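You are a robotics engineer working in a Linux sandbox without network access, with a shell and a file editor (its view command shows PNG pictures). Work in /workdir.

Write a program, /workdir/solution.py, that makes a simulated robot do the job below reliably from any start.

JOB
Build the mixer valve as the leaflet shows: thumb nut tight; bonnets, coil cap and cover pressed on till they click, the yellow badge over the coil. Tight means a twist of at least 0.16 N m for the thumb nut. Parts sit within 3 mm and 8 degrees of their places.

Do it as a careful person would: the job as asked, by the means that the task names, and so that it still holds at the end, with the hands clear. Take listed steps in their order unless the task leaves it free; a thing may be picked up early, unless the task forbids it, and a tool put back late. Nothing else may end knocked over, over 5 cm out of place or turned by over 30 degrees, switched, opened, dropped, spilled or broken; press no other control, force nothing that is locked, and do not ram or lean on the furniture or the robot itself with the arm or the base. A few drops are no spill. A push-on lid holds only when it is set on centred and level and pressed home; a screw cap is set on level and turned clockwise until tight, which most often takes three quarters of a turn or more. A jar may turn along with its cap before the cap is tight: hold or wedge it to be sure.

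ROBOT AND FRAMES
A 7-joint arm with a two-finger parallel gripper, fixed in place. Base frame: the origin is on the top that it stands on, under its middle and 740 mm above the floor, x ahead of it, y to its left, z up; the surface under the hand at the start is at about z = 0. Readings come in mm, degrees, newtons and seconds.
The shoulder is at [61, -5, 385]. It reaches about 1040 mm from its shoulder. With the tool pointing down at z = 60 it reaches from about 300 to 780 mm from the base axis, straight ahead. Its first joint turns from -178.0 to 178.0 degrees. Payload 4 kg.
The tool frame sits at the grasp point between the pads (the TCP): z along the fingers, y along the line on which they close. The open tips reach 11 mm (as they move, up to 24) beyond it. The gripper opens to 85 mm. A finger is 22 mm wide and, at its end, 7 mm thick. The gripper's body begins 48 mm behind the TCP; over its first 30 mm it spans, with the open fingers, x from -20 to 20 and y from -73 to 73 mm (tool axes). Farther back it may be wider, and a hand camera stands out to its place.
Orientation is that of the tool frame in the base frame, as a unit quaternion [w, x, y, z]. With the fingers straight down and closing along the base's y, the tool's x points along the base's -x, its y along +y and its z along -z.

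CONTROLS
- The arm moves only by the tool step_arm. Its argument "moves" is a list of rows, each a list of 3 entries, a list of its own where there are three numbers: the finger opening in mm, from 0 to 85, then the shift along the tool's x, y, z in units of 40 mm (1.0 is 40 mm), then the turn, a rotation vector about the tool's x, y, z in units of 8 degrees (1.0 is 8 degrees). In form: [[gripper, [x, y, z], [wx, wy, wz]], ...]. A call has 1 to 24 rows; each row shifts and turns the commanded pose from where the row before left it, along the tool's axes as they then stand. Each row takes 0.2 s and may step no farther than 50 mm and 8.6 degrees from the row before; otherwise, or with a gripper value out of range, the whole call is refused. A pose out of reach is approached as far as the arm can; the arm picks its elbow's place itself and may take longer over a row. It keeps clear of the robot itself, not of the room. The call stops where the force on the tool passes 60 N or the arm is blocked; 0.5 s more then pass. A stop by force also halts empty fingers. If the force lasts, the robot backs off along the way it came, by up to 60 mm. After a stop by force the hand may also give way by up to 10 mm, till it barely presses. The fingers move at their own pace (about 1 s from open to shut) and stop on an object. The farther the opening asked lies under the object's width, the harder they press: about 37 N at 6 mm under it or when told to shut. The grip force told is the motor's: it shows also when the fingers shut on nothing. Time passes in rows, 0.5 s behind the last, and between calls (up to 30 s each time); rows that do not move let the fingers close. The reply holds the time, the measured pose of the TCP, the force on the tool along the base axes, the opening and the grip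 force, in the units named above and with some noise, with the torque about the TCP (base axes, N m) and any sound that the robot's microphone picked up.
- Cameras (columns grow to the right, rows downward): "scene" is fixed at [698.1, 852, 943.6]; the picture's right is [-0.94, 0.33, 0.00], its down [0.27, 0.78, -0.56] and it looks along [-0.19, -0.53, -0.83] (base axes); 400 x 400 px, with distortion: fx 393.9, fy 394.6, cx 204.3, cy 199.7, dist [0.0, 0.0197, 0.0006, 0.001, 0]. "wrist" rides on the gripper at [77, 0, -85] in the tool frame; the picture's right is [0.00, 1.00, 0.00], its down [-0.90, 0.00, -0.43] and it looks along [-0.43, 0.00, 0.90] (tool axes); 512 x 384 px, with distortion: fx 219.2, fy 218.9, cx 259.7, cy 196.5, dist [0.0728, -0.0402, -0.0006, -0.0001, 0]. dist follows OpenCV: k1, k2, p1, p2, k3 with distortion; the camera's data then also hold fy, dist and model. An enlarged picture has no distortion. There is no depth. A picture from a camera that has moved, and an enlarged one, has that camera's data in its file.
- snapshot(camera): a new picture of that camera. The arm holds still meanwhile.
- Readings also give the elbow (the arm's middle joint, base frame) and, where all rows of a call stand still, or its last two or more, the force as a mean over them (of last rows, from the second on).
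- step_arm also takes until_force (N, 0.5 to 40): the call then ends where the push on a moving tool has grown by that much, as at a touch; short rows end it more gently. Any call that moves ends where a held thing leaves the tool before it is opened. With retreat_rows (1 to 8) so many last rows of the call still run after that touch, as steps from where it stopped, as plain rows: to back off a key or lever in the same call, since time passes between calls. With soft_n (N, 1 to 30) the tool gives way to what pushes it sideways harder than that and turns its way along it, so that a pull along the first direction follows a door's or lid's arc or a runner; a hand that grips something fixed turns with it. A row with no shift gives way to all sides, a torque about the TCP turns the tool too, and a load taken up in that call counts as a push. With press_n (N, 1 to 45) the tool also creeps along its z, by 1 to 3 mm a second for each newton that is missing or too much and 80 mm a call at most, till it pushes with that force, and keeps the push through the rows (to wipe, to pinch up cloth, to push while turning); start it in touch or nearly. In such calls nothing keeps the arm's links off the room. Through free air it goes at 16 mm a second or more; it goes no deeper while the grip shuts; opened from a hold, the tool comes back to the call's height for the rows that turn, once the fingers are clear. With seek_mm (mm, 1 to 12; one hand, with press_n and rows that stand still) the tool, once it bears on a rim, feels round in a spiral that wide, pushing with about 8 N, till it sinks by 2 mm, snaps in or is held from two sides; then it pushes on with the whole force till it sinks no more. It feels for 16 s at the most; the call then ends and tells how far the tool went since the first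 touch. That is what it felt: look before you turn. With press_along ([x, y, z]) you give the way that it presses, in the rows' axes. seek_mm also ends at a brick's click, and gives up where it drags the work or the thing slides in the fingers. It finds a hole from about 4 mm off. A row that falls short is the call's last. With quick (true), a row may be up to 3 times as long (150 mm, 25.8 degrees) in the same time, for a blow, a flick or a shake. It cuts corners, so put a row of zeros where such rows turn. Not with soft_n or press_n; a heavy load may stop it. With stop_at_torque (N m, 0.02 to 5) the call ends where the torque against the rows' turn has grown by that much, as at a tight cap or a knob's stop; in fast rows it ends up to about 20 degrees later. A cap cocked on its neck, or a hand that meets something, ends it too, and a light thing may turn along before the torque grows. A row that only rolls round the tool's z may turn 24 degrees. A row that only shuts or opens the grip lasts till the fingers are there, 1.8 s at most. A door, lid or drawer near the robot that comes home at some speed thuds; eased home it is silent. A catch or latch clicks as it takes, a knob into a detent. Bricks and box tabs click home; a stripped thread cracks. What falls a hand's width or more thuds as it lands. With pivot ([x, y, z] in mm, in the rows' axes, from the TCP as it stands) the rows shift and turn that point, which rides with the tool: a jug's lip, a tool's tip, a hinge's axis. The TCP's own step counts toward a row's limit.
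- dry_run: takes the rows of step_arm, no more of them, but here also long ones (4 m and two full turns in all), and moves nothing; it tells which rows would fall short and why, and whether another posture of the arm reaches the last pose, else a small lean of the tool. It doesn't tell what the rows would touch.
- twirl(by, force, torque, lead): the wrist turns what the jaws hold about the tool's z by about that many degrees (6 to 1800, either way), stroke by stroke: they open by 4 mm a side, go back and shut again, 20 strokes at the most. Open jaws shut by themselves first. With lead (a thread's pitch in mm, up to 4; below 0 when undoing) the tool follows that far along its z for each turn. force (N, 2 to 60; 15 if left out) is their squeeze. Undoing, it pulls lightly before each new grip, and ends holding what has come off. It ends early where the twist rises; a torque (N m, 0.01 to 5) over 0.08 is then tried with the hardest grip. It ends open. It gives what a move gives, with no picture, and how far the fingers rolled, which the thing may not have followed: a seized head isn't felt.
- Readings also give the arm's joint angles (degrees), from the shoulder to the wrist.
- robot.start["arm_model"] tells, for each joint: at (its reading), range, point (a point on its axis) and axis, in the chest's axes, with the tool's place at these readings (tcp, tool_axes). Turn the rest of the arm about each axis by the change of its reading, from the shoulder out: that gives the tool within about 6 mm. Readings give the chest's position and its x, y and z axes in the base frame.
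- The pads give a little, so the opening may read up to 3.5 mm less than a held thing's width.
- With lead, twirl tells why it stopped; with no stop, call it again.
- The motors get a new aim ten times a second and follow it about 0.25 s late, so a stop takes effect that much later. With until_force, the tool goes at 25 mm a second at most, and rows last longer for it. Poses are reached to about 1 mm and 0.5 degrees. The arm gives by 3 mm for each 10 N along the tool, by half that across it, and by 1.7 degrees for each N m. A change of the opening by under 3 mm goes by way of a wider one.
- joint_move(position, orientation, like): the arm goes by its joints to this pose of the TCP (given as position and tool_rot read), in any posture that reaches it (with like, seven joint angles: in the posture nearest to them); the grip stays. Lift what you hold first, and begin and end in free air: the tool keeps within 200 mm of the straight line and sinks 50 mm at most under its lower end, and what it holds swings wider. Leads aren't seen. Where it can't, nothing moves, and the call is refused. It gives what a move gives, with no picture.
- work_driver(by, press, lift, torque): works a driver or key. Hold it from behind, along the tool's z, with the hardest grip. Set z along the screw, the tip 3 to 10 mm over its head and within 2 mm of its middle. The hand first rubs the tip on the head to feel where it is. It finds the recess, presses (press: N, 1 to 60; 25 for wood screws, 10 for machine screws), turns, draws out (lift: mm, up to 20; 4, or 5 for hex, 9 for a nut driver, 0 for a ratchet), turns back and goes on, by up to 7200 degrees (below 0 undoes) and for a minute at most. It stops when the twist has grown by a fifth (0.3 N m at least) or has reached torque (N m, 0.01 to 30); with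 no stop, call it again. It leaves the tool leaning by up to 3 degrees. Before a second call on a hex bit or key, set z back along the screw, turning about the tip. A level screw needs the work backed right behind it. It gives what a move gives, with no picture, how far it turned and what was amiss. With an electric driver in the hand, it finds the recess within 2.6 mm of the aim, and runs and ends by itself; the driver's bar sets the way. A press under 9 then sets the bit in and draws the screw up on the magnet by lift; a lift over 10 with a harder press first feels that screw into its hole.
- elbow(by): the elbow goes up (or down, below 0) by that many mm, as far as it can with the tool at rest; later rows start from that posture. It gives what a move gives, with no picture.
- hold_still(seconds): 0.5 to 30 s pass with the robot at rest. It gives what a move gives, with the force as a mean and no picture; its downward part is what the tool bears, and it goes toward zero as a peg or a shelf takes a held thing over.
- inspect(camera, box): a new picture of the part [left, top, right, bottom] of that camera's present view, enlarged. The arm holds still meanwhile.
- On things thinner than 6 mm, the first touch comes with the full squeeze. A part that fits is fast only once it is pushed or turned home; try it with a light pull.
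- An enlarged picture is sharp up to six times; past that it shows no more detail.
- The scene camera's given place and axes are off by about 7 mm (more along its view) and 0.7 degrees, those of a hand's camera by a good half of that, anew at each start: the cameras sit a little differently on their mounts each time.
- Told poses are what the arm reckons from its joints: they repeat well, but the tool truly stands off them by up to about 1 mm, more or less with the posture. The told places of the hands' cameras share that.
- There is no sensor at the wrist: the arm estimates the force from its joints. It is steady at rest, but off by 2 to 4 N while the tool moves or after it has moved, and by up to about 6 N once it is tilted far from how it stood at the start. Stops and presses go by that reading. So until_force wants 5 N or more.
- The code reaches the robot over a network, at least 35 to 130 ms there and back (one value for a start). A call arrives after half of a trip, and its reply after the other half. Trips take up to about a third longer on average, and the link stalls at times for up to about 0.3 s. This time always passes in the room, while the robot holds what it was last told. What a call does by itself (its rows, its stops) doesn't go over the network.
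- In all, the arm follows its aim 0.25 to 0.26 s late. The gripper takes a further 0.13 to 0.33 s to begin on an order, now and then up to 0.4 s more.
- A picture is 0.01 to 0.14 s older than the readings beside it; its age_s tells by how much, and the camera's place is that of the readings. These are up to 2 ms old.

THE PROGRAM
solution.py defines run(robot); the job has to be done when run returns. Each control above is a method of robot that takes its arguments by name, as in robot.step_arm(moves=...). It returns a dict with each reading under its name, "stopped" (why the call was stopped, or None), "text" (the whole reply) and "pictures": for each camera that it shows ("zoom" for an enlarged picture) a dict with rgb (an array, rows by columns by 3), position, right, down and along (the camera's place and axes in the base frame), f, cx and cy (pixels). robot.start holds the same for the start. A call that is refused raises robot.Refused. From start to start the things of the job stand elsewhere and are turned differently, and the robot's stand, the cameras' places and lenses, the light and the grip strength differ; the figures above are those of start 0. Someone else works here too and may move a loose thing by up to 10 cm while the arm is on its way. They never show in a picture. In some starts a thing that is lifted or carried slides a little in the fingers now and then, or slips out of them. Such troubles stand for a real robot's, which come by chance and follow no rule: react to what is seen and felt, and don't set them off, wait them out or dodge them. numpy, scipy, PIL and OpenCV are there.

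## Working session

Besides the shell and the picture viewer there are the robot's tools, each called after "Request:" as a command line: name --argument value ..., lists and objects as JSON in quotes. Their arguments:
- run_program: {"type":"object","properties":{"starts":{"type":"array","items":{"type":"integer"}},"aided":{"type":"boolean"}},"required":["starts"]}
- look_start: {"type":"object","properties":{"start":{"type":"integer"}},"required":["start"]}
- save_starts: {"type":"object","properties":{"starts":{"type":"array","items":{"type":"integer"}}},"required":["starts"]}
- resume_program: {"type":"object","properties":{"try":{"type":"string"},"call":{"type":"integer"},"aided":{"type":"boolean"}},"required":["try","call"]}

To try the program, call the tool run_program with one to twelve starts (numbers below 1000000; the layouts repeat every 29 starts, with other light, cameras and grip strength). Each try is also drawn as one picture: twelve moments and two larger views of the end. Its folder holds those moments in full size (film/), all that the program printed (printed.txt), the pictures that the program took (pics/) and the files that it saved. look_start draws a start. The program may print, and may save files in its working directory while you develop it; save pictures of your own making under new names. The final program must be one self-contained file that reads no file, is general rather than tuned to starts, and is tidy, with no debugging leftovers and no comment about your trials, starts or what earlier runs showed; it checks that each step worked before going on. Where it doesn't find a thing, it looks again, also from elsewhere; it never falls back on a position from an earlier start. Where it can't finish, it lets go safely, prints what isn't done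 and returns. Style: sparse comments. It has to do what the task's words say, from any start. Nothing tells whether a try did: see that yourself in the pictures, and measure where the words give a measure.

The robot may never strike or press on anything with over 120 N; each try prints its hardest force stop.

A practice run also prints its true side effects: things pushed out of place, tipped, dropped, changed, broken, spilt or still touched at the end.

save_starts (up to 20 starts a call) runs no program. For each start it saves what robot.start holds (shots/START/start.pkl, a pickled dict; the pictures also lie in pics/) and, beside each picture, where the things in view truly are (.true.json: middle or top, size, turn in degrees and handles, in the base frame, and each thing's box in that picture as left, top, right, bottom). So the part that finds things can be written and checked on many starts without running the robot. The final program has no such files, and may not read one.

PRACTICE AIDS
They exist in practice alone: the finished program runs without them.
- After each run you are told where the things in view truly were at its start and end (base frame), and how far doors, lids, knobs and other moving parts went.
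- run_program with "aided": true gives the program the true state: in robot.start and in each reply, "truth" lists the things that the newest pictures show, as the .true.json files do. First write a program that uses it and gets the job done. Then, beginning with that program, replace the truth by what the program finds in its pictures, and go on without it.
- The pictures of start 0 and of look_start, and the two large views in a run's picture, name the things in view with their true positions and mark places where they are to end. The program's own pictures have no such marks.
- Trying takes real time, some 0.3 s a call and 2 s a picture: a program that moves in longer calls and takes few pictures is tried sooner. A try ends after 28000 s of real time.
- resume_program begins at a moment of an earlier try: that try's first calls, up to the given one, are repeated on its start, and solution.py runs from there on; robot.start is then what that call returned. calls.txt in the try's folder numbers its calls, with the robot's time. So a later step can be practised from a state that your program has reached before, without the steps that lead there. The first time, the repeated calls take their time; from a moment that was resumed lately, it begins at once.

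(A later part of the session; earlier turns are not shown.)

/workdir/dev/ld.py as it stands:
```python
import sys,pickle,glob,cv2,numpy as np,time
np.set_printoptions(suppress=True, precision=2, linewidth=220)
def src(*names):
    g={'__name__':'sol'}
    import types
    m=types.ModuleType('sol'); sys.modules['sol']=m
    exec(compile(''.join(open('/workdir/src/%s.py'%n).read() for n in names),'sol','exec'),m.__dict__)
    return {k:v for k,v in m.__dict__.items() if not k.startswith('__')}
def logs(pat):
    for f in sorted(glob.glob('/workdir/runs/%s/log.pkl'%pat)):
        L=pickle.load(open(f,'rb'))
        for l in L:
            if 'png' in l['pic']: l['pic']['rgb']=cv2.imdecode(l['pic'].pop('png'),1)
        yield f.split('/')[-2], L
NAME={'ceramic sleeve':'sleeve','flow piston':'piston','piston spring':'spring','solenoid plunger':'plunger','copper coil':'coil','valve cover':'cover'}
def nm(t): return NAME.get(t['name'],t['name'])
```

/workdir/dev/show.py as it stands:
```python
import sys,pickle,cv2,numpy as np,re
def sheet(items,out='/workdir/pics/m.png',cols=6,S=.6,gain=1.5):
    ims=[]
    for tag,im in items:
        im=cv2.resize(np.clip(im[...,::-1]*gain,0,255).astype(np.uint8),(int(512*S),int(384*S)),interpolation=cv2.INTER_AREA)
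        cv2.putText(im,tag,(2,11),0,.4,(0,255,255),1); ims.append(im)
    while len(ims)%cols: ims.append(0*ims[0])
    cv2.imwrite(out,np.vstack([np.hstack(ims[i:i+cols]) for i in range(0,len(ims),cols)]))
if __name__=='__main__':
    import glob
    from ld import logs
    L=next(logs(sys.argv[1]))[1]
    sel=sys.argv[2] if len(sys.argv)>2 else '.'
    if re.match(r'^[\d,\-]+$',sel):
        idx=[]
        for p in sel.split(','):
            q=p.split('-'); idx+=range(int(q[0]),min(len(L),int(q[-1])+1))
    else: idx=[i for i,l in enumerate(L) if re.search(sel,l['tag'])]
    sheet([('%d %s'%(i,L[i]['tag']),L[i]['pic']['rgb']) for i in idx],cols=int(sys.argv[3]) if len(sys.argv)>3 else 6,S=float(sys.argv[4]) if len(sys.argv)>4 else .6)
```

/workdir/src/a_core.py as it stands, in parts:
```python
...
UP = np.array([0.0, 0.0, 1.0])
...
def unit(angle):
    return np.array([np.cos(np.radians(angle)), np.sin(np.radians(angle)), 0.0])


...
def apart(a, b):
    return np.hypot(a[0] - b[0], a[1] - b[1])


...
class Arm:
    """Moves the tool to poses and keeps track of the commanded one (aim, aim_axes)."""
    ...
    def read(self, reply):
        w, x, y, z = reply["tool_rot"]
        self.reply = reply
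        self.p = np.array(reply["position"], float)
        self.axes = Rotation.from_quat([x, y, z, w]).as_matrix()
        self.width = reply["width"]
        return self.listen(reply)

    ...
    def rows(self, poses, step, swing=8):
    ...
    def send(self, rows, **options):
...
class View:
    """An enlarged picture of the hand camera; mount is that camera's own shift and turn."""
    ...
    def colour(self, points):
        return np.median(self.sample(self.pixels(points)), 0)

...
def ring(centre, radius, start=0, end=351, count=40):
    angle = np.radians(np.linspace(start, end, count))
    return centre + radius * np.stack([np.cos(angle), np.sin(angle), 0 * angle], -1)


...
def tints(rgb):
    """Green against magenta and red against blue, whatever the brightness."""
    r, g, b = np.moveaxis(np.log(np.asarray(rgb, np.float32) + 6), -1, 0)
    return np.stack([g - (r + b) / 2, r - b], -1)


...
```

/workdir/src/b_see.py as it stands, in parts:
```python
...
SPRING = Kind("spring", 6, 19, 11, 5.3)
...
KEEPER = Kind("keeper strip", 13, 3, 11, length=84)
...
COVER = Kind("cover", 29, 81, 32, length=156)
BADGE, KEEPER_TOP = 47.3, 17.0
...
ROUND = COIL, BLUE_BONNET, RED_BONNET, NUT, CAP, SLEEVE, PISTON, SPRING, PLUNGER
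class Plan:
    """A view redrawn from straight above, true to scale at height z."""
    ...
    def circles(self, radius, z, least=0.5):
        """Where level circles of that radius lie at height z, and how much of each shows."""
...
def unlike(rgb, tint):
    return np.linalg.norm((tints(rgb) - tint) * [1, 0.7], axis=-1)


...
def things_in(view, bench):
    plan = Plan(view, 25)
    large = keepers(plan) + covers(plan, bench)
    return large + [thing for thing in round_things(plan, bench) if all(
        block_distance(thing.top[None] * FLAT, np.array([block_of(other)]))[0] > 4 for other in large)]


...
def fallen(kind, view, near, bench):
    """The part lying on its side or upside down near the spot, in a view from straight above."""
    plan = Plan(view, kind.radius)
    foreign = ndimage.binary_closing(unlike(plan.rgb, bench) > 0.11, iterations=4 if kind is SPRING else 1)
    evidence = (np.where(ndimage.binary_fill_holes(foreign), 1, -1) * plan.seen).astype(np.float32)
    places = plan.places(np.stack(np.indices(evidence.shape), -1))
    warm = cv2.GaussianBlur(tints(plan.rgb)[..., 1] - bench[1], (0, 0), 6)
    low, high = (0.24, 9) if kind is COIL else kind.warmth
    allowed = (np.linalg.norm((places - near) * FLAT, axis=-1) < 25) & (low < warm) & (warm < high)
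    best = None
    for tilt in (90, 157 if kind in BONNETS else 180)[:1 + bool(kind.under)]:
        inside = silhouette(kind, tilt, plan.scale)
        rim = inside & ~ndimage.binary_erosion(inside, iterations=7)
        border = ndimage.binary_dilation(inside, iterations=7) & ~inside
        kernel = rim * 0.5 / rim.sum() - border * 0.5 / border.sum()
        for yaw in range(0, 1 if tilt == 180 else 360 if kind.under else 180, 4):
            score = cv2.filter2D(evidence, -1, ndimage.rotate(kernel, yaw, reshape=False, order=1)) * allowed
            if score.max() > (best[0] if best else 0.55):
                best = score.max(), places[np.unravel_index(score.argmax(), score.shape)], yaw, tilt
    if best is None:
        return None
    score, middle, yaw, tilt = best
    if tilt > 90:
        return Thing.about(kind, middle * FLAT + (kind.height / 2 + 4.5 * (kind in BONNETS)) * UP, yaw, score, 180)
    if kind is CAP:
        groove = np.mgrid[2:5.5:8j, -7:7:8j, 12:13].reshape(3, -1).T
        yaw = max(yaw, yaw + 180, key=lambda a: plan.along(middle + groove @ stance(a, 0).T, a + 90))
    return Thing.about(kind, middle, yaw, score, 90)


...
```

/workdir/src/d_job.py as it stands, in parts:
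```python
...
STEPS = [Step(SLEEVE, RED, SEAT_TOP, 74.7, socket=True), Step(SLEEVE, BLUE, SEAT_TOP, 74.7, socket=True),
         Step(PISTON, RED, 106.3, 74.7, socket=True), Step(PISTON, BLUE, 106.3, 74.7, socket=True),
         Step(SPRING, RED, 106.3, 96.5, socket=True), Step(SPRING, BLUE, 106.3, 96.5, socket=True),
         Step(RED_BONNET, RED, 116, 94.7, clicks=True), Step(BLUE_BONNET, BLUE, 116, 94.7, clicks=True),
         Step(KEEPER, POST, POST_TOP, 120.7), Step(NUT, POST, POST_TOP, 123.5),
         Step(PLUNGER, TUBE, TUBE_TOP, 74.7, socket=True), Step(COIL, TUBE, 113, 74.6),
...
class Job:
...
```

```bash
                        continue
                    self.put_on(step)
                    self.last_seen = bench.on_body(step.u)
                if self.sits(step):
                    break
            except (Trouble, self.robot.Refused) as trouble:
                print(f"{step.kind.name}: {trouble}")
                mishap = True
        else:
            raise Stuck(f"the {step.kind.name} could not be fitted")
        bench.body.append(block_of(Thing(step.kind, bench.on_body(step.u, step.seated + step.kind.height), bench.yaw)))
        if step.kind is NUT:
            self.tighten(step)
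        elif step.clicks and "snap" not in self.arm.heard and self.push_top(step, 30) > 2:
            raise Stuck(f"the {step.kind.name} does not click home")

    def build(self):
        self.measure_body(self.find_body())
        for aside in 0, 110, -110:
            if self.missing():
                self.survey(aside)
        while self.todo:
            self.fit(self.todo[0])
            del self.todo[0]

    def give_up(self):
        arm = self.arm
        with suppress(Trouble, Stuck, self.robot.Refused):
            if self.holding():
                self.free_hand(self.todo[0])
        with suppress(Trouble, self.robot.Refused):
            if self.holding():
                arm.feel(arm.aim * FLAT, 6, 5)
            arm.grip(arm.width + 14)
            arm.move(arm.aim + 100 * UP, step=20)


def run(robot):
    job = Job(robot)
    try:
        job.build()
        print("The mixer valve is built.")
    except (Trouble, Stuck, robot.Refused) as trouble:
        job.give_up()
        print(f"Stopped: {trouble}. Not done: " + ", ".join(step.kind.name for step in job.todo))
E
rm src/c_job.py src/job0.py
python - <<'E'
p='/workdir/src/b_see.py'; s=open(p).read()
s=s.replace('''    def bears(self''','''    def leaflet_side(self):
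        return (self.leaflet[0][:2] - self.origin[:2]) @ unit(self.yaw + 90)[:2] if self.leaflet else -1

    def bears(self''')
open(p,'w').write(s)
E
cat > mk <<'E'
#!/bin/bash
cd /workdir; cat src/a_core.py src/b_see.py src/c_hand.py src/d_job.py "$@" > solution.py && python -c "import ast;ast.parse(open('solution.py').read())"
E
cat > dev/dbg.py <<'E'


import pickle as _pk, sys as _sys, traceback as _tb
np.set_printoptions(suppress=True, precision=1, linewidth=200)
LOG = []
def _picture(self, box):
    r = self.arm.listen(self.robot.inspect(camera="wrist", box=[int(v) for v in box]))
    f = _sys._getframe(1); names = []
    while f and len(names) < 3:
        if f.f_code.co_name not in ('look', 'look_down', 'w', 'g', '<listcomp>', '<lambda>', '<genexpr>'): names.append(f.f_code.co_name)
        f = f.f_back
    pic = dict(r['pictures']['zoom']); pic['png'] = cv2.imencode('.jpg', pic.pop('rgb'), [1, 98, cv2.IMWRITE_JPEG_SAMPLING_FACTOR, cv2.IMWRITE_JPEG_SAMPLING_FACTOR_444])[1]
    h = self.hold; b = self.bench
    LOG.append(dict(tag=self.todo[0].kind.name + ' ' + '<'.join(names[:2]), step=14 - len(self.todo), pic=pic, p=self.arm.p, R=self.arm.axes, w=self.arm.width,
                    truth=r.get('truth'), mount=self.mount, t=self.arm.reply['time'], hold=h and (h.kind.name, h.middle, h.axes),
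                    body=b and (b.origin, b.yaw, b.tint), blocks=b and b.blocks()))
    return View(r["pictures"]["zoom"], self.mount)
Job.picture = _picture
def _short(v):
    if isinstance(v, Thing): return '<%s %s yaw %.0f tilt %.0f s %.2f>' % (v.kind.name, v.middle, v.yaw, v.tilt, v.score)
    if isinstance(v, (Step, Hold)): return v.kind.name
    if isinstance(v, Kind): return v.name
    if isinstance(v, (View, Job, Arm)): return ''
    if isinstance(v, float): return '%.1f' % v
    return str(v)[:70]
def _trace(cls, name):
    f = getattr(cls, name)
    def w(self, *a, **k):
        arm = getattr(self, 'arm', self); out = 'EXC'
        try:
            out = f(self, *a, **k); return out
        finally:
            h = getattr(self, 'hold', None)
            print('#%d p%d t%.0f' % (arm.robot._n, len(LOG), arm.reply['time']), name, *map(_short, a), '->', '' if out is None or name == 'survey' else _short(out), '|', arm.p, np.round(attitude(arm.p, arm.axes)),
                  'w', arm.width, 'foot %.1f' % self.foot() if h else '', arm.heard, 'J', np.round(arm.reply['joint angles']).astype(int) if name in ('pick', 'set_down', 'regroup') else '', flush=True)
    setattr(cls, name, w)
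for _n in 'survey identify pick set_down sink put_on push_top sits regroup free_hand'.split(): _trace(Job, _n)
for _n in 'twirl press'.split(): _trace(Arm, _n)
_cg = Job.check_grip
def g(self):
    if _sys._getframe(1).f_code.co_name in ('pick', 'put_on'):
        self.look(self.arm.p + self.arm.axes @ self.hold.middle, 18 + max(self.hold.kind.radius, self.hold.kind.length / 2))
    _cg(self)
Job.check_grip = g
class _Spy:
    def __init__(s, robot): s._r = robot; s._f = open('spy.txt', 'w'); s._n = 0
    def __getattr__(s, name):
        x = getattr(s._r, name)
        if name in ('start', 'Refused'): return x
        def call(**kw):
            r = x(**kw); s._n += 1
            keep = [l for l in r['text'].splitlines() if not l.startswith(('chest', 'tool_rot', 'wrist_torque', 'truth')) and len(l) < 400]
            print(s._n, name, {k: (len(v) if k == 'moves' else v) for k, v in kw.items()}, ' | '.join(keep), file=s._f, flush=True)
            return r
        return call
main = run
def run(robot):
    robot = _Spy(robot)
    out = open('out.txt', 'w'); so = _sys.stdout; _sys.stdout = out
    try: main(robot)
    except Exception: _tb.print_exc(file=out); print('FAILED', repr(_sys.exc_info()[1]), file=so)
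    finally:
        _sys.stdout = so; out.close(); _pk.dump(LOG, open('log.pkl', 'wb'))
        print('\n'.join(l[:110] for l in open('out.txt').read().splitlines() if not l.startswith(('#', ' ')))[-900:])
E
./mk dev/dbg.py; cd dev; cat > t10.py <<'E'
from ld import *
globals().update(src('a_core','b_see','c_hand','d_job'))
K={k.name:k for k in ROUND}
for n,L in logs(sys.argv[1]):
    for i,l in enumerate(L):
        if l['tag'].startswith('close'):
            name=[k for k in K if l['tag'][6:].startswith(k+' ')]
            if not name: continue
            k=K[max(name,key=len)]; view=View(l['pic'],l['mount'])
            T=min([t for t in l['truth'] if nm(t)==k.name],key=lambda t:apart(t['centre'],view.eye))
            t0=time.time()
            for kk in ROUND:
                th=fallen(kk,view,np.array(T['centre']),l['body'][2])
                if th or kk is k: print(n,i,k.name,T['tilt'],'as',kk.name,th and (th.middle-T['centre'],th.yaw,th.tilt,round(th.score,2)))
            print('    up:',[(t.kind.name,round(t.score,2)) for t in things_in(view,l['body'][2]) if apart(t.top,T['centre'])<10],round(time.time()-t0,1))
for k in ROUND:
    for tilt in (90,180)[:1+bool(k.under)]:
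        print(k.name,tilt,[(round(c,1),h.middle[[0,2]].round(1).tolist()) for c,h in turning_holds(Thing.about(k,resting(k,tilt)*UP,0,1,tilt)) if h.tilt!=tilt])
E
python t10.py '016*'
```

```text
016_start30 62 sleeve 90 as sleeve (array([ 0.66, -0.5 ,  0.5 ]), 44, 90, np.float32(0.81))
016_start30 62 sleeve 90 as spring (array([ 8.85,  7.07, -3.  ]), 132, 90, np.float32(0.63))
    up: [] 7.8
016_start30 64 piston 90 as piston (array([ 0.8 , -0.13,  0.  ]), 4, 90, np.float32(0.76))
    up: [] 7.4
016_start30 68 plunger 90 as plunger (array([ 1.28, -0.55,  0.  ]), 84, 90, np.float32(0.55))
    up: [] 7.4
016_start30 70 thumb nut 180 as thumb nut (array([ 1.22, -0.95, -0.5 ]), 0, 180, np.float32(0.79))
    up: [] 6.6
016_start30 72 coil cap 90 as coil cap (array([ 2.  , -2.81, -0.5 ]), 28, 90, np.float32(0.66))
    up: [] 8.0
016_start47 62 sleeve 90 as sleeve (array([1.23, 0.25, 0.5 ]), 24, 90, np.float32(0.83))
016_start47 62 sleeve 90 as spring (array([-8.72, -4.02, -3.  ]), 112, 90, np.float32(0.64))
    up: [] 7.2
016_start47 64 piston 90 as piston (array([ 0.04, -0.09,  0.  ]), 36, 90, np.float32(0.82))
    up: [] 7.2
016_start47 68 coil 180 as coil None
    up: [('coil', np.float32(0.97))] 7.3
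016_start47 70 thumb nut 90 as thumb nut (array([0.58, 1.  , 0.  ]), 184, 90, np.float32(0.64))
016_start47 70 thumb nut 90 as piston (array([-1.83, -3.  , -7.  ]), 100, 90, np.float32(0.57))
    up: [] 6.6
coil 90 [(np.float64(0.5), [-2.0, 15.6]), (np.float64(0.6), [-1.5, 15.6]), (np.float64(0.5), [3.0, 14.6]), (np.float64(0.5), [2.0, 14.6])]
blue bonnet 90 [(np.float64(0.6), [-1.5, 17.3]), (np.float64(0.6), [-2.0, 16.3]), (np.float64(0.6), [0.5, 17.8]), (np.float64(0.6), [0.0, 16.8])]
blue bonnet 180 [(np.float64(0.6), [0.5, 17.8]), (np.float64(0.6), [0.0, 16.8]), (np.float64(0.6), [-1.5, 17.3]), (np.float64(0.6), [-2.0, 16.3])]
red bonnet 90 [(np.float64(0.6), [-1.5, 17.3]), (np.float64(0.6), [-2.0, 16.3]), (np.float64(0.6), [0.5, 17.8]), (np.float64(0.6), [0.0, 16.8])]
red bonnet 180 [(np.float64(0.6), [0.5, 17.8]), (np.float64(0.6), [0.0, 16.8]), (np.float64(0.6), [-1.5, 17.3]), (np.float64(0.6), [-2.0, 16.3])]
thumb nut 90 [(np.float64(1.8), [-5.0, 22.0]), (np.float64(1.4), [-6.0, 20.5]), (np.float64(2.2), [2.0, 23.5]), (np.float64(1.9), [0.5, 23.0])]
thumb nut 180 [(np.float64(3.5), [-6.0, 20.5])]
coil cap 90 [(np.float64(1.9), [-5.0, 22.6]), (np.float64(1.3), [-6.0, 21.1]), (np.float64(2.2), [2.0, 23.6]), (np.float64(1.9), [0.5, 23.1])]
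coil cap 180 [(np.float64(2.2), [2.0, 23.6]), (np.float64(1.9), [0.5, 23.1]), (np.float64(1.9), [-5.0, 22.6]), (np.float64(1.3), [-6.0, 21.1])]
sleeve 90 [(np.float64(1.2), [0.0, 22.9]), (np.float64(1.0), [-1.0, 21.9]), (np.float64(1.2), [-2.5, 22.4]), (np.float64(1.0), [-4.0, 20.4])]
piston 90 [(np.float64(3.8), [2.0, 26.0]), (np.float64(3.3), [0.0, 25.5]), (np.float64(3.5), [-5.0, 25.0]), (np.float64(3.1), [-6.5, 23.5])]
spring 90 [(np.float64(4.2), [-4.0, 26.5]), (np.float64(3.5), [-5.5, 25.5])]
plunger 90 [(np.float64(3.6), [4.5, 24.0]), (np.float64(2.9), [5.5, 22.5]), (np.float64(3.5), [-6.5, 23.0]), (np.float64(2.9), [-8.5, 19.5])]
```

```bash
cd /workdir; python - <<'E'
p='/workdir/src/b_see.py'; s=open(p).read()
s=s.replace('''    foreign = ndimage.binary_closing(unlike(plan.rgb, bench) > 0.11, iterations=4 if kind is SPRING else 1)
''','''    foreign = (unlike(plan.rgb, bench) > 0.11) | (plan.rgb[..., 1] < 0.25 * np.median(plan.rgb[plan.seen, 1]))
    foreign = ndimage.binary_closing(foreign, iterations=4 if kind is SPRING else 1)
''')
s=s.replace("border = ndimage.binary_dilation(inside, iterations=7) & ~inside","border = ndimage.binary_dilation(inside, iterations=9) & ~ndimage.binary_dilation(inside, iterations=2)")
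s=s.replace("(best[0] if best else 0.55)","(best[0] if best else 0.68)")
open(p,'w').write(s)
E
cd dev; python t10.py '016*' | grep ' as '
cat > inj.py <<'E'


import random as _rnd
_JOB = []
_init = Job.__init__
def _i(self, robot):
    _init(self, robot); _JOB.append(self); _rnd.seed(int(robot.start['position'][0] * 10) + SEED)
Job.__init__ = _i
_send = Arm.send
_count = Counter()
def _s(self, rows, **o):
    job = _JOB[0] if _JOB else None
    if job and job.hold and not o and self.opening == 0 and len(rows) > 5 and job.hold.kind.name in DROPS and _count[len(job.todo)] < 1 and _rnd.random() < RATE:
        _count[len(job.todo)] += 1
        k = _rnd.randrange(1, len(rows))
        wide = min(2 * job.hold.kind.radius + 8, 85)
        _send(self, rows[:max(k - 8, 0)])
        _send(self, rows[max(k - 8, 0):k] + [[wide, r[1], r[2]] for r in rows[k:k + 2]] + [[wide, [0, 0, 0], [0, 0, 0]]])
        self.send([[0, [0, 0, 0], [0, 0, 0]]] * 2)
        print('INJECT', job.hold.kind.name, self.p, 'from body %.0f' % apart(self.p, job.bench.origin))
        return 'the held thing left the tool'
    return _send(self, rows, **o)
Arm.send = _s
SEED, RATE, DROPS = 0, 0.6, [k.name for k in ROUND + (KEEPER, COVER)]
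E
cd ..; ./mk dev/dbg.py dev/inj.py
```

```text
016_start30 62 sleeve 90 as sleeve (array([ 0.66, -0.5 ,  0.5 ]), 44, 90, np.float32(0.94))
016_start30 62 sleeve 90 as spring (array([-6.75, -7.33, -3.  ]), 132, 90, np.float32(0.71))
016_start30 64 piston 90 as piston (array([0.8 , 0.27, 0.  ]), 8, 90, np.float32(0.93))
016_start30 68 plunger 90 as plunger None
016_start30 70 thumb nut 180 as thumb nut (array([ 1.22, -0.95, -0.5 ]), 0, 180, np.float32(0.89))
016_start30 72 coil cap 90 as coil cap (array([ 2.  , -2.41, -0.5 ]), 28, 90, np.float32(0.73))
016_start47 62 sleeve 90 as sleeve (array([1.23, 0.25, 0.5 ]), 24, 90, np.float32(0.95))
016_start47 62 sleeve 90 as spring (array([-8.32, -4.02, -3.  ]), 112, 90, np.float32(0.71))
016_start47 64 piston 90 as piston (array([ 0.04, -0.09,  0.  ]), 36, 90, np.float32(0.99))
016_start47 68 coil 180 as coil None
016_start47 70 thumb nut 90 as thumb nut (array([0.58, 0.6 , 0.  ]), 188, 90, np.float32(0.9))
```

Request:
run_program --starts '[30,32]' --aided true

```text
start 30: the program ran to its end; ended at 356 s after 262 calls; force stops 0; side effects: none; picture: runs/017_start30/film.png
truly, at the start (base frame, mm): ceramic sleeve middle [475.0, 247.0, 16.0], turned -108.0 degrees; flow piston middle [389.0, 238.0, 11.0], turned -140.0 degrees; piston spring middle [376.0, 79.0, 10.0], turned -157.0 degrees; ceramic sleeve middle [480.0, 118.0, 16.0], turned -119.0 degrees; flow piston middle [351.0, 129.0, 11.0], turned -139.0 degrees; piston spring middle [428.0, 48.0, 10.0], turned -111.0 degrees; keeper strip middle [726.0, 293.0, 16.0], turned -136.0 degrees; solenoid plunger middle [576.0, 433.0, 19.0], turned -154.0 degrees; copper coil middle [601.0, 390.0, 14.0], turned -113.0 degrees; blue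 bonnet middle [398.0, 138.0, 16.0], turned -149.0 degrees; red bonnet middle [395.0, -68.0, 16.0], turned -124.0 degrees; thumb nut middle [626.0, 317.0, 8.0], turned -135.0 degrees; coil cap middle [641.0, 525.0, 8.0], turned -104.0 degrees; valve cover middle [808.0, 407.0, 41.0], turned -137.0 degrees; leaflet middle [753.0, 103.0, 133.0], turned -137.0 degrees
truly, at the end (base frame, mm): ceramic sleeve middle [522.0, 227.0, 16.0], turned -83.0 degrees; piston spring middle [376.0, 79.0, 10.0], turned -157.0 degrees; ceramic sleeve middle [539.0, 165.0, 90.0], turned -90.0 degrees; flow piston middle [582.0, 203.0, 85.0], turned -128.0 degrees; piston spring middle [428.0, 48.0, 10.0], turned -111.0 degrees; keeper strip middle [726.0, 293.0, 16.0], turned -136.0 degrees; solenoid plunger middle [576.0, 433.0, 19.0], turned -154.0 degrees; copper coil middle [601.0, 390.0, 14.0], turned -113.0 degrees; blue bonnet middle [398.0, 138.0, 16.0], turned -149.0 degrees; red bonnet middle [395.0, -68.0, 16.0], turned -124.0 degrees; thumb nut middle [626.0, 317.0, 8.0], turned -135.0 degrees; coil cap middle [641.0, 525.0, 8.0], turned -104.0 degrees; valve cover middle [808.0, 407.0, 41.0], turned -137.0 degrees
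INJECT sleeve [481.8 117.2 106.2] from body 129
sleeve: the held thing left the tool
INJECT sleeve [527.4 224.7 176.9] from body 56
sleeve: the held thing left the tool
piston: out of reach
piston: out of reach
piston: out of reach
piston: out of reach
piston: out of reach
piston: out of reach
piston: out of reach
piston: out of reach
piston: out of reach
piston: out of reach
piston: out of reach
piston: out of reach
piston: out of reach
Stopped: the piston could not be fitted. Not done: piston, spring, spring, red bonnet, blue bonnet, keeper str

start 32: the program ran to its end; ended at 339 s after 219 calls; force stops 0; side effects: none; picture: runs/017_start32/film.png
truly, at the start (base frame, mm): ceramic sleeve middle [465.0, -336.0, 16.0], turned -173.0 degrees; flow piston middle [403.0, -86.0, 11.0], turned 163.0 degrees; piston spring middle [354.0, -284.0, 10.0], turned -151.0 degrees; ceramic sleeve middle [479.0, -185.0, 16.0], turned 144.0 degrees; flow piston middle [433.0, -153.0, 11.0], turned 170.0 degrees; piston spring middle [286.0, -337.0, 10.0], turned 171.0 degrees; keeper strip middle [662.0, -347.0, 16.0], turned 178.0 degrees; solenoid plunger middle [680.0, -135.0, 19.0], turned -178.0 degrees; copper coil middle [769.0, -109.0, 14.0], turned 156.0 degrees; blue bonnet middle [346.0, -115.0, 16.0], turned 157.0 degrees; red bonnet middle [368.0, -357.0, 16.0], turned 180.0 degrees; thumb nut middle [686.0, -259.0, 8.0], turned -150.0 degrees; coil cap middle [911.0, -197.0, 8.0], turned 166.0 degrees; valve cover middle [860.0, -328.0, 41.0], turned -174.0 degrees
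truly, at the end (base frame, mm): ceramic sleeve middle [494.0, -381.0, 16.0], turned 147.0 degrees; flow piston middle [403.0, -86.0, 11.0], turned 163.0 degrees; piston spring middle [354.0, -284.0, 10.0], turned -151.0 degrees; ceramic sleeve middle [498.0, -264.0, 90.0], turned -116.0 degrees; flow piston middle [433.0, -153.0, 11.0], turned 170.0 degrees; piston spring middle [286.0, -337.0, 10.0], turned 171.0 degrees; keeper strip middle [662.0, -347.0, 16.0], turned 178.0 degrees; solenoid plunger middle [680.0, -135.0, 19.0], turned -178.0 degrees; copper coil middle [769.0, -109.0, 14.0], turned 156.0 degrees; blue bonnet middle [346.0, -115.0, 16.0], turned 157.0 degrees; red bonnet middle [368.0, -357.0, 16.0], turned 180.0 degrees; thumb nut middle [686.0, -259.0, 8.0], turned -150.0 degrees; coil cap middle [911.0, -197.0, 8.0], turned 166.0 degrees; valve cover middle [860.0, -328.0, 41.0], turned -174.0 degrees
INJECT sleeve [ 495.2 -310.3  156.1] from body 73
sleeve: the held thing left the tool
sleeve: out of reach
sleeve: out of reach
sleeve: out of reach
sleeve: out of reach
sleeve: out of reach
sleeve: out of reach
sleeve: out of reach
sleeve: out of reach
sleeve: out of reach
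sleeve: out of reach
sleeve: out of reach
sleeve: out of reach
Stopped: the sleeve could not be fitted. Not done: sleeve, piston, piston, spring, spring, red bonnet, blue bo
```

```bash
cd /workdir/runs; head -32 017_start30/out.txt | cut -c1-200; head -22 017_start32/out.txt | cut -c1-200; grep -B2 -A2 -m1 'out of reach' 017_start32/spy.txt | cut -c1-600; cd ../dev; python show.py 017_start30 'sits|search|locate' 6 .55
```

```text
#37 p18 t45 survey 0 ->  | [768.3 397.4 326.4] [ 0. 35.] w 85.3   J 
#41 p19 t65 identify sleeve [481.3 118.2  15.5]  -> <sleeve [481.2 117.2  15.5] yaw 0 tilt 0 s 0.97> | [406.9  96.8 136.5] [ 0. -0.] w 34.9   J 
#50 p21 t74 pick <sleeve [481.2 117.2  15.5] yaw 0 tilt 0 s 0.97> sleeve ->  | [481.6 117.7  72.1] [-0. -0.] w 18.1 foot 29.6  J [ 18  48   4 108  -7  24   6]
INJECT sleeve [481.8 117.2 106.2] from body 129
#53 p21 t78 put_on sleeve -> EXC | [481.8 117.2 106.2] [0. 0.] w 0.0 foot 63.7  J 
sleeve: the held thing left the tool
#55 p21 t80 free_hand sleeve ->  | [481.1 116.7 136.4] [0. 0.] w 30.9   J 
#61 p23 t89 identify sleeve [481.7 116.7  15.5]  -> <sleeve [481.6 116.3  15.5] yaw 0 tilt 0 s 0.97> | [407.6  96.  136.3] [ 0. -0.] w 35.3   J 
#70 p25 t98 pick <sleeve [481.6 116.3  15.5] yaw 0 tilt 0 s 0.97> sleeve ->  | [482.  116.4  72.4] [-0. -0.] w 18.5 foot 30.1  J [ 18  47   4 109  -8  24   7]
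#75 p26 t105 sink [540.5 164.5  42.3] 77.5 -> True | [540.9 165.1 120.2] [26.  0.] w 18.5 foot 77.9  J 
#77 p26 t108 put_on sleeve ->  | [540.9 165.1 164.2] [26.  0.] w 33.2   J 
#80 p27 t111 sits sleeve -> True | [486.  110.2 210.7] [30.  0.] w 33.2   J 
#83 p28 t114 identify sleeve [476.2 247.2  15.5]  -> <sleeve [476.1 246.8  15.5] yaw 0 tilt 0 s 0.97> | [409.5 207.2 136.3] [ 0. -0.] w 35.7   J 
#92 p30 t124 pick <sleeve [476.1 246.8  15.5] yaw 0 tilt 0 s 0.97> sleeve ->  | [476.4 247.2  72.3] [0. 0.] w 18.5 foot 29.6  J [31 50  1 99 -1 31  2]
INJECT sleeve [527.4 224.7 176.9] from body 56
#95 p30 t128 put_on sleeve -> EXC | [527.4 224.7 176.9] [12.  0.] w 0.0 foot 134.2 heard: thud J 
sleeve: the held thing left the tool
#97 p30 t130 free_hand sleeve ->  | [527.4 224.5 206.4] [12.  0.] w 30.9  heard: thud J 
#100 p31 t133 sits sleeve -> True | [523.8 148.1 210.7] [27. -0.] w 30.9  heard: thud J 
#103 p32 t137 identify piston [389.7 238.7  11. ]  -> <piston [389.7 238.2  11. ] yaw 0 tilt 0 s 0.99> | [327.5 192.9 127.1] [ 0. -0.] w 27.9  heard: thud J 
#112 p34 t146 pick <piston [389.7 238.2  11. ] yaw 0 tilt 0 s 0.99> piston ->  | [389.5 238.1  66.2] [ 0. -0.] w 12.0 foot 29.8 heard: thud J [ 35  47  -1 114   2  19  -2]
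#117 p35 t153 sink [540.4 164.4  36.4] 96.5 -> True | [540.2 164.3 132. ] [26.  0.] w 12.0 foot 95.6  J 
#119 p35 t156 put_on piston ->  | [540.7 164.4 174.1] [26.  0.] w 26.5   J 
#122 p36 t159 sits piston -> True | [485.5 109.8 201.9] [31.  0.] w 26.5   J 
#125 p37 t163 identify piston [353.  129.1  11. ]  -> <piston [352.  128.4  11. ] yaw 0 tilt 0 s 0.98> | [269.7  92.3 142.6] [ -0. -10.] w 28.3   J 
#134 p39 t172 pick <piston [352.  128.4  11. ] yaw 0 tilt 0 s 0.98> piston ->  | [356.6 130.   66. ] [ -0. -10.] w 12.0 foot 30.1  J [ 22  46  -1 120   3  24  -2]
#139 p40 t180 sink [581.9 205.8  35.9] 98.5 -> True | [582.  206.  134.8] [ 23. -10.] w 12.0 foot 98.9  J 
#141 p40 t183 put_on piston ->  | [582.2 206.1 176.2] [ 23. -10.] w 26.5   J 
#147 p42 t189 sits piston -> False | [582.6 159.3 180.8] [78. 20.] w 26.5   J 
#166 p51 t211 survey 0 ->  | [768.6 396.7 326.1] [-0. 35.] w 85.3   J 
#170 p52 t231 identify piston [465.2 383.9   8. ]  ->  | [409.4 330.4 113.3] [0. 0.] w 85.3   J 
#173 p53 t235 identify piston [331.7 286.9   8. ]  ->  | [278.6 230.8 113. ] [-0.  0.] w 85.3   J 
#38 p18 t48 survey 0 ->  | [ 821.7 -258.4  325.5] [ 0. 34.] w 85.2   J 
#54 p26 t79 survey 110 ->  | [ 813.5 -149.3  328.2] [ 0. 30.] w 85.2   J 
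#57 p27 t99 identify sleeve [ 478.2 -184.8   15.5]  -> <sleeve [ 478.4 -184.4   15.5] yaw 0 tilt 0 s 0.96> | [ 489.4 -108.   136.2] [-85.  -0.] w 34.7   J 
#66 p29 t108 pick <sleeve [ 478.4 -184.4   15.5] yaw 0 tilt 0 s 0.96> sleeve ->  | [ 478.5 -184.8   72.1] [-75.  -0.] w 18.9 foot 30.2  J [ -8  51  25 105 -38  33 -42]
#71 p30 t117 sink [ 497.3 -264.    41.9] 77.9 -> True | [ 497.4 -264.   118.9] [31. -0.] w 18.9 foot 77.0  J 
#73 p30 t120 put_on sleeve ->  | [ 497.7 -263.8  163.2] [31. -0.] w 33.5   J 
#76 p31 t123 sits sleeve -> True | [ 421.  -263.3  210.6] [36. -0.] w 33.5   J 
#81 p32 t132 identify sleeve [ 464.1 -335.1   15.5]  -> <sleeve [ 464.6 -334.7   15.5] yaw 0 tilt 0 s 0.95> | [ 480.  -316.6  109.3] [-93.  30.] w 35.6   J 
#90 p34 t142 pick <sleeve [ 464.6 -334.7   15.5] yaw 0 tilt 0 s 0.95> sleeve ->  | [ 464.8 -334.2   71.8] [-90.  -0.] w 18.3 foot 29.4  J [-40  54   0  90   0  36 -90]
INJECT sleeve [ 495.2 -310.3  156.1] from body 73
#93 p34 t146 put_on sleeve -> EXC | [ 495.2 -310.3  156.1] [-49.   0.] w 0.0 foot 113.7 heard: thud J 
sleeve: the held thing left the tool
#95 p34 t149 free_hand sleeve ->  | [ 495.2 -311.1  186. ] [-49.   0.] w 30.7  heard: thud J 
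#101 p36 t158 identify sleeve [ 494.  -372.1    8. ]  ->  | [ 434.8 -320.7  112.9] [ 0. -0.] w 84.9  heard: thud J 
#117 p44 t174 survey 0 ->  | [ 822.3 -259.   326.5] [-0. 34.] w 84.9  heard: thud J 
#121 p45 t196 identify sleeve [445.4 -14.1   8. ]  ->  | [368.1 -11.3 113. ] [-0. -0.] w 84.9  heard: thud J 
#124 p46 t202 identify sleeve [ 858.1 -383.5    8. ]  ->  | [ 837.5 -372.5  126.7] [ 0. 30.] w 84.9  heard: thud J 
#127 p47 t205 identify sleeve [ 907.1 -376.9    8. ]  ->  | [ 913.1 -378.1  124.2] [-0. 45.] w 84.9  heard: thud J 
#144 p55 t229 survey 110 ->  | [ 813.4 -148.6  328.6] [-0. 30.] w 84.9  heard: thud J 
#160 p63 t258 survey -110 ->  | [ 830.4 -371.8  325. ] [ 0. 40.] w 84.9  heard: thud J 
#164 p64 t282 identify sleeve [ 471.7 -137.4    8. ]  ->  | [ 399.  -112.4  113.1] [-0.  0.] w 84.9  heard: thud J 
#167 p65 t285 identify sleeve [ 455.1 -124.5    8. ]  ->  | [ 381.5 -102.   113.1] [0. 0.] w 84.9  heard: thud J 
1 step_arm {'moves': 3} time: 1.1 | position: [528.8, -0.8, 379.7] | contact_force: [1.2, 1.1, -0.5] | width: 85.2 | gripper_force: 0.0 | joint angles: [-37.8, 40.3, -71.5, 80.5, 38.0, 85.6, 148.1] | elbow: [265.0, -172.0, 709.9] | joints allow a turn about the tool's z of: [360.0, -50.0]
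2 elbow {'by': 200} time: 3.4 | position: [529.5, -0.5, 380.2] | contact_force: [1.9, -2.5, 1.3] | width: 85.2 | gripper_force: 0.0 | joint angles: [-18.4, 26.0, -28.5, 81.1, 12.5, 76.0, 169.4] | elbow: [231.0, -63.2, 764.0] | out of reach, approached as far as the arm can: row 1
3 joint_move {'position': [529.5, -0.5, 380.2], 'orientation': [0.0, 0.9999998885403111, -0.0004721433737586603, 0.0], 'like': [-0.054103647293007526, 25, 0, 90, 0, 65, 0]} time: 12.6 | position: [529.0, -0.6, 379.9] | contact_force: [1.0, -0.4, 0.0] | width: 85.2 | gripper_force: 0.1 | joint angles: [0.2, 23.3, 0.7, 81.8, -0.3, 75.1, 0.6] | elbow: [225.9, -5.2, 771.1]
4 step_arm {'moves': 8} time: 14.9 | position: [463.7, -252.8, 344.0] | contact_force: [0.5, 1.3, -0.5] | width: 85.2 | gripper_force: 0.0 | joint angles: [-22.1, 13.4, 12.9, 107.3, -6.2, 39.5, 5.9] | elbow: [149.8, -42.1, 793.8] | joints allow a turn about the tool's z of: [230.0, -230.0]
```

View /workdir/pics/m.png

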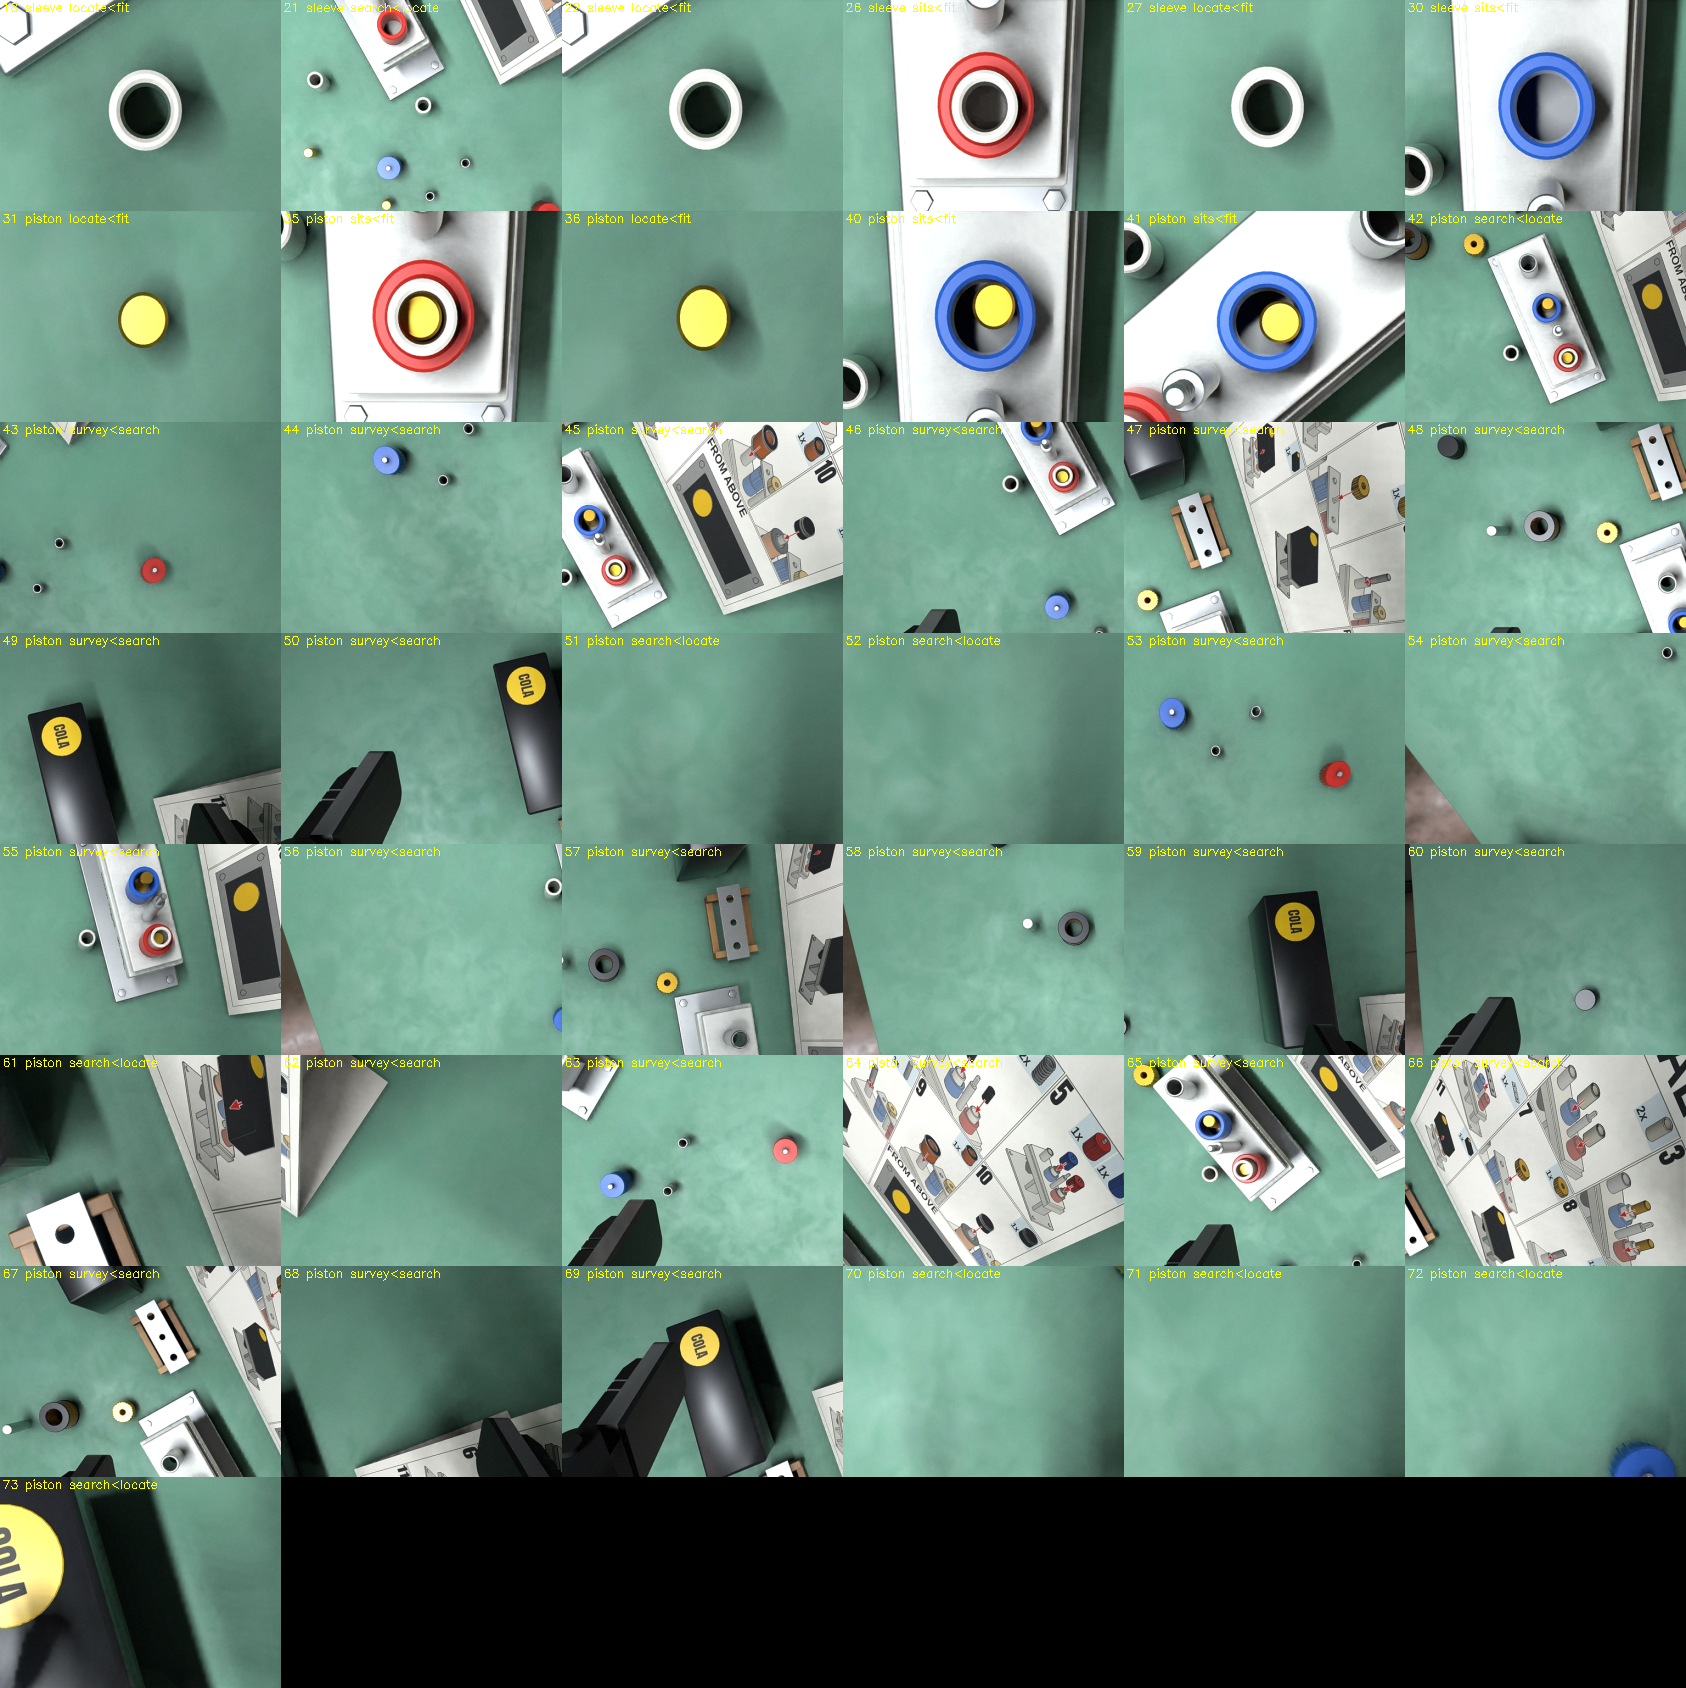

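```bash
cd /workdir/runs; grep -B3 -A4 -m1 'sleeve: out of reach' 017_start32/out.txt | cut -c1-200; grep -B1 -A1 -m3 'step_arm.*out of reach' 017_start32/spy.txt | cut -c1-330; cd ../dev; python show.py 017_start32 34-35,44-46 5 .75; python - <<'E'
from ld import *
globals().update(src('a_core','b_see','c_hand','d_job'))
n,L=next(logs('017_start32'))
l=L[35]; print(l['blocks'][7:10]); print([t for t in L[20]['truth'] if t['name']=='leaflet'])
view=View(l['pic'],l['mount'])
print([(t.kind.name,t.top) for t in things_in(view,l['body'][2])])
E
```

```text
#188 p72 t308 identify sleeve [ 919.  -363.4    8. ]  ->  | [ 924.4 -365.8  123.6] [ 0. 45.] w 84.9  heard: thud J 
#195 p72 t312 regroup -> EXC | [ 922.8 -363.7  334.4] [ 0. 45.] w 85.2  heard: thud J [-22  76  22   2 -22  57   0]
#195 p72 t312 survey 260 ->  | [ 922.8 -363.7  334.4] [ 0. 45.] w 85.2  heard: thud J 
sleeve: out of reach
#197 p72 t314 free_hand sleeve -> EXC | [ 920.9 -362.7  348.5] [-0. 46.] w 84.9  heard: thud J 
sleeve: out of reach
#199 p72 t317 free_hand sleeve -> EXC | [ 919.  -362.2  363.1] [-0. 46.] w 85.2  heard: thud J 
sleeve: out of reach
194 dry_run {'moves': 22} would fall short: row 1, 2 (row 1: joint 4 at its end (1 is at the shoulder); short by 37.0 mm and 0.0 degrees; another posture of the arm reaches the last pose)
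195 step_arm {'moves': 8} time: 311.8 | position: [922.8, -363.7, 334.4] | contact_force: [-0.4, 0.6, -1.1] | width: 85.2 | gripper_force: 0.0 | joint angles: [-22.5, 75.7, 21.7, 2.0, -21.8, 57.0, 0.5] | elbow: [435.0, -161.8, 486.0] | out of reach, approached as far as the arm can: row 7 (row 7: joint 4 at its end (1 is at the 
196 step_arm {'moves': 2} time: 312.8 | position: [922.8, -363.7, 334.4] | contact_force: [-0.1, 0.8, -0.4] | mean force: [-0.32, 0.69, -0.51] | width: 85.2 | gripper_force: 0.1 | joint angles: [-22.5, 75.7, 21.7, 2.0, -21.8, 57.0, 0.5] | elbow: [435.0, -161.8, 486.0] | joints allow a turn about the tool's z of: [170.0, -170.0]
197 step_arm {'moves': 3} time: 314.3 | position: [920.9, -362.7, 348.5] | contact_force: [1.7, 0.4, -0.3] | width: 84.9 | gripper_force: 0.0 | joint angles: [-22.5, 74.8, 23.3, 1.7, -23.4, 58.0, 0.5] | elbow: [432.9, -160.8, 493.0] | out of reach, approached as far as the arm can: row 2 (row 2: joint 4 at its end (1 is at the s
198 step_arm {'moves': 2} time: 315.2 | position: [921.0, -362.7, 348.4] | contact_force: [1.6, 1.4, -0.4] | mean force: [1.76, 1.35, -0.44] | width: 84.9 | gripper_force: 0.0 | joint angles: [-22.5, 74.8, 23.3, 1.7, -23.4, 58.0, 0.5] | elbow: [432.9, -160.8, 493.0] | joints allow a turn about the tool's z of: [170.0, -170.0]
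199 step_arm {'moves': 3} time: 316.7 | position: [919.0, -362.2, 363.1] | contact_force: [-0.3, 0.2, -1.4] | width: 85.2 | gripper_force: 0.1 | joint angles: [-22.4, 73.5, 26.4, 2.1, -26.3, 58.5, 0.5] | elbow: [431.9, -158.8, 500.9] | out of reach, approached as far as the arm can: row 2 (row 2: joint 4 at its end (1 is at the 
200 step_arm {'moves': 2} time: 317.7 | position: [919.0, -362.2, 362.7] | contact_force: [-1.1, 0.2, -0.6] | mean force: [-0.65, 0.13, -0.67] | width: 84.9 | gripper_force: 0.1 | joint angles: [-22.4, 73.6, 26.4, 2.1, -26.3, 58.5, 0.5] | elbow: [431.9, -158.8, 500.9] | joints allow a turn about the tool's z of: [170.0, -170.0]
[[ 497.6  -264.05    0.      0.      0.      9.5   106.09]
 [ 652.3  -490.45  178.    214.     98.5     0.     16.  ]
 [ 652.16 -494.45  178.    214.     94.5     0.     32.  ]]
[]
[]
```

View /workdir/pics/m.png

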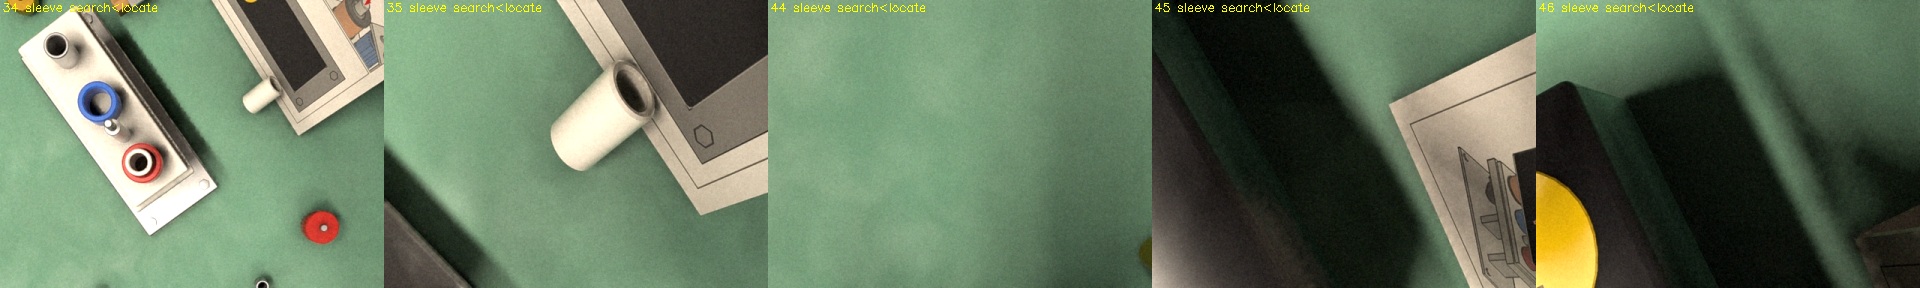

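```bash
cd /workdir/dev; cat > t11.py <<'E'
from ld import *
globals().update(src('a_core','b_see','c_hand','d_job'))
from collections import defaultdict
R=defaultdict(list)
def feats(step,l):
    o,yaw,tint=l['body']; view=View(l['pic'],l['mount']); k=step.kind
    top=o+step.u*unit(yaw)+(step.seated+k.height)*UP
    plan=Plan(view,top[2])
    marks={COVER:[(BADGE,20)],KEEPER:[(-27,4.3),(27,4.3)]}.get(k,[(0,k.edge)]+[(0,k.hole)]*bool(k.hole))
    sc=[max([s for at,s in plan.circles(r,plan.z,0.1) if apart(at,top+u*unit(yaw))<2.5]+[0]) for u,r in marks]
    face=view.colour(ring(top,5 if k is SPRING else .8*k.edge+.1))
    return [min(sc),(tints(face)-tint)[1],face.mean()]
for n,L in logs('01[34]*'):
    D=[l for l in L if ' done' in l['tag']]
    for i,l in enumerate(D):
        R[i,'+'].append(feats(STEPS[i],l))
        prev=[j for j in range(i) if STEPS[j].u==STEPS[i].u]
        if prev: R[i,'-'].append(feats(STEPS[i],D[prev[-1]]))
        else:
            m=[x for x in L if 'measure_body' in x['tag']][-1]; m=dict(m,body=l['body'],mount=l['mount'])
            R[i,'-'].append(feats(STEPS[i],m))
for (i,s),r in sorted(R.items()):
    r=np.array(r); print(STEPS[i].kind.name,s,len(r),'score',r[:,0].min().round(2),r[:,0].max().round(2),'warm',r[:,1].min().round(2),r[:,1].max().round(2),'lum',r[:,2].min().round(),r[:,2].max().round())
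E
python t11.py
```

```text
Traceback (most recent call last):
  File "/workdir/dev/t11.py", line 16, in <module>
    R[i,'+'].append(feats(STEPS[i],l))
                          ~~~~~^^^
IndexError: list index out of range
```

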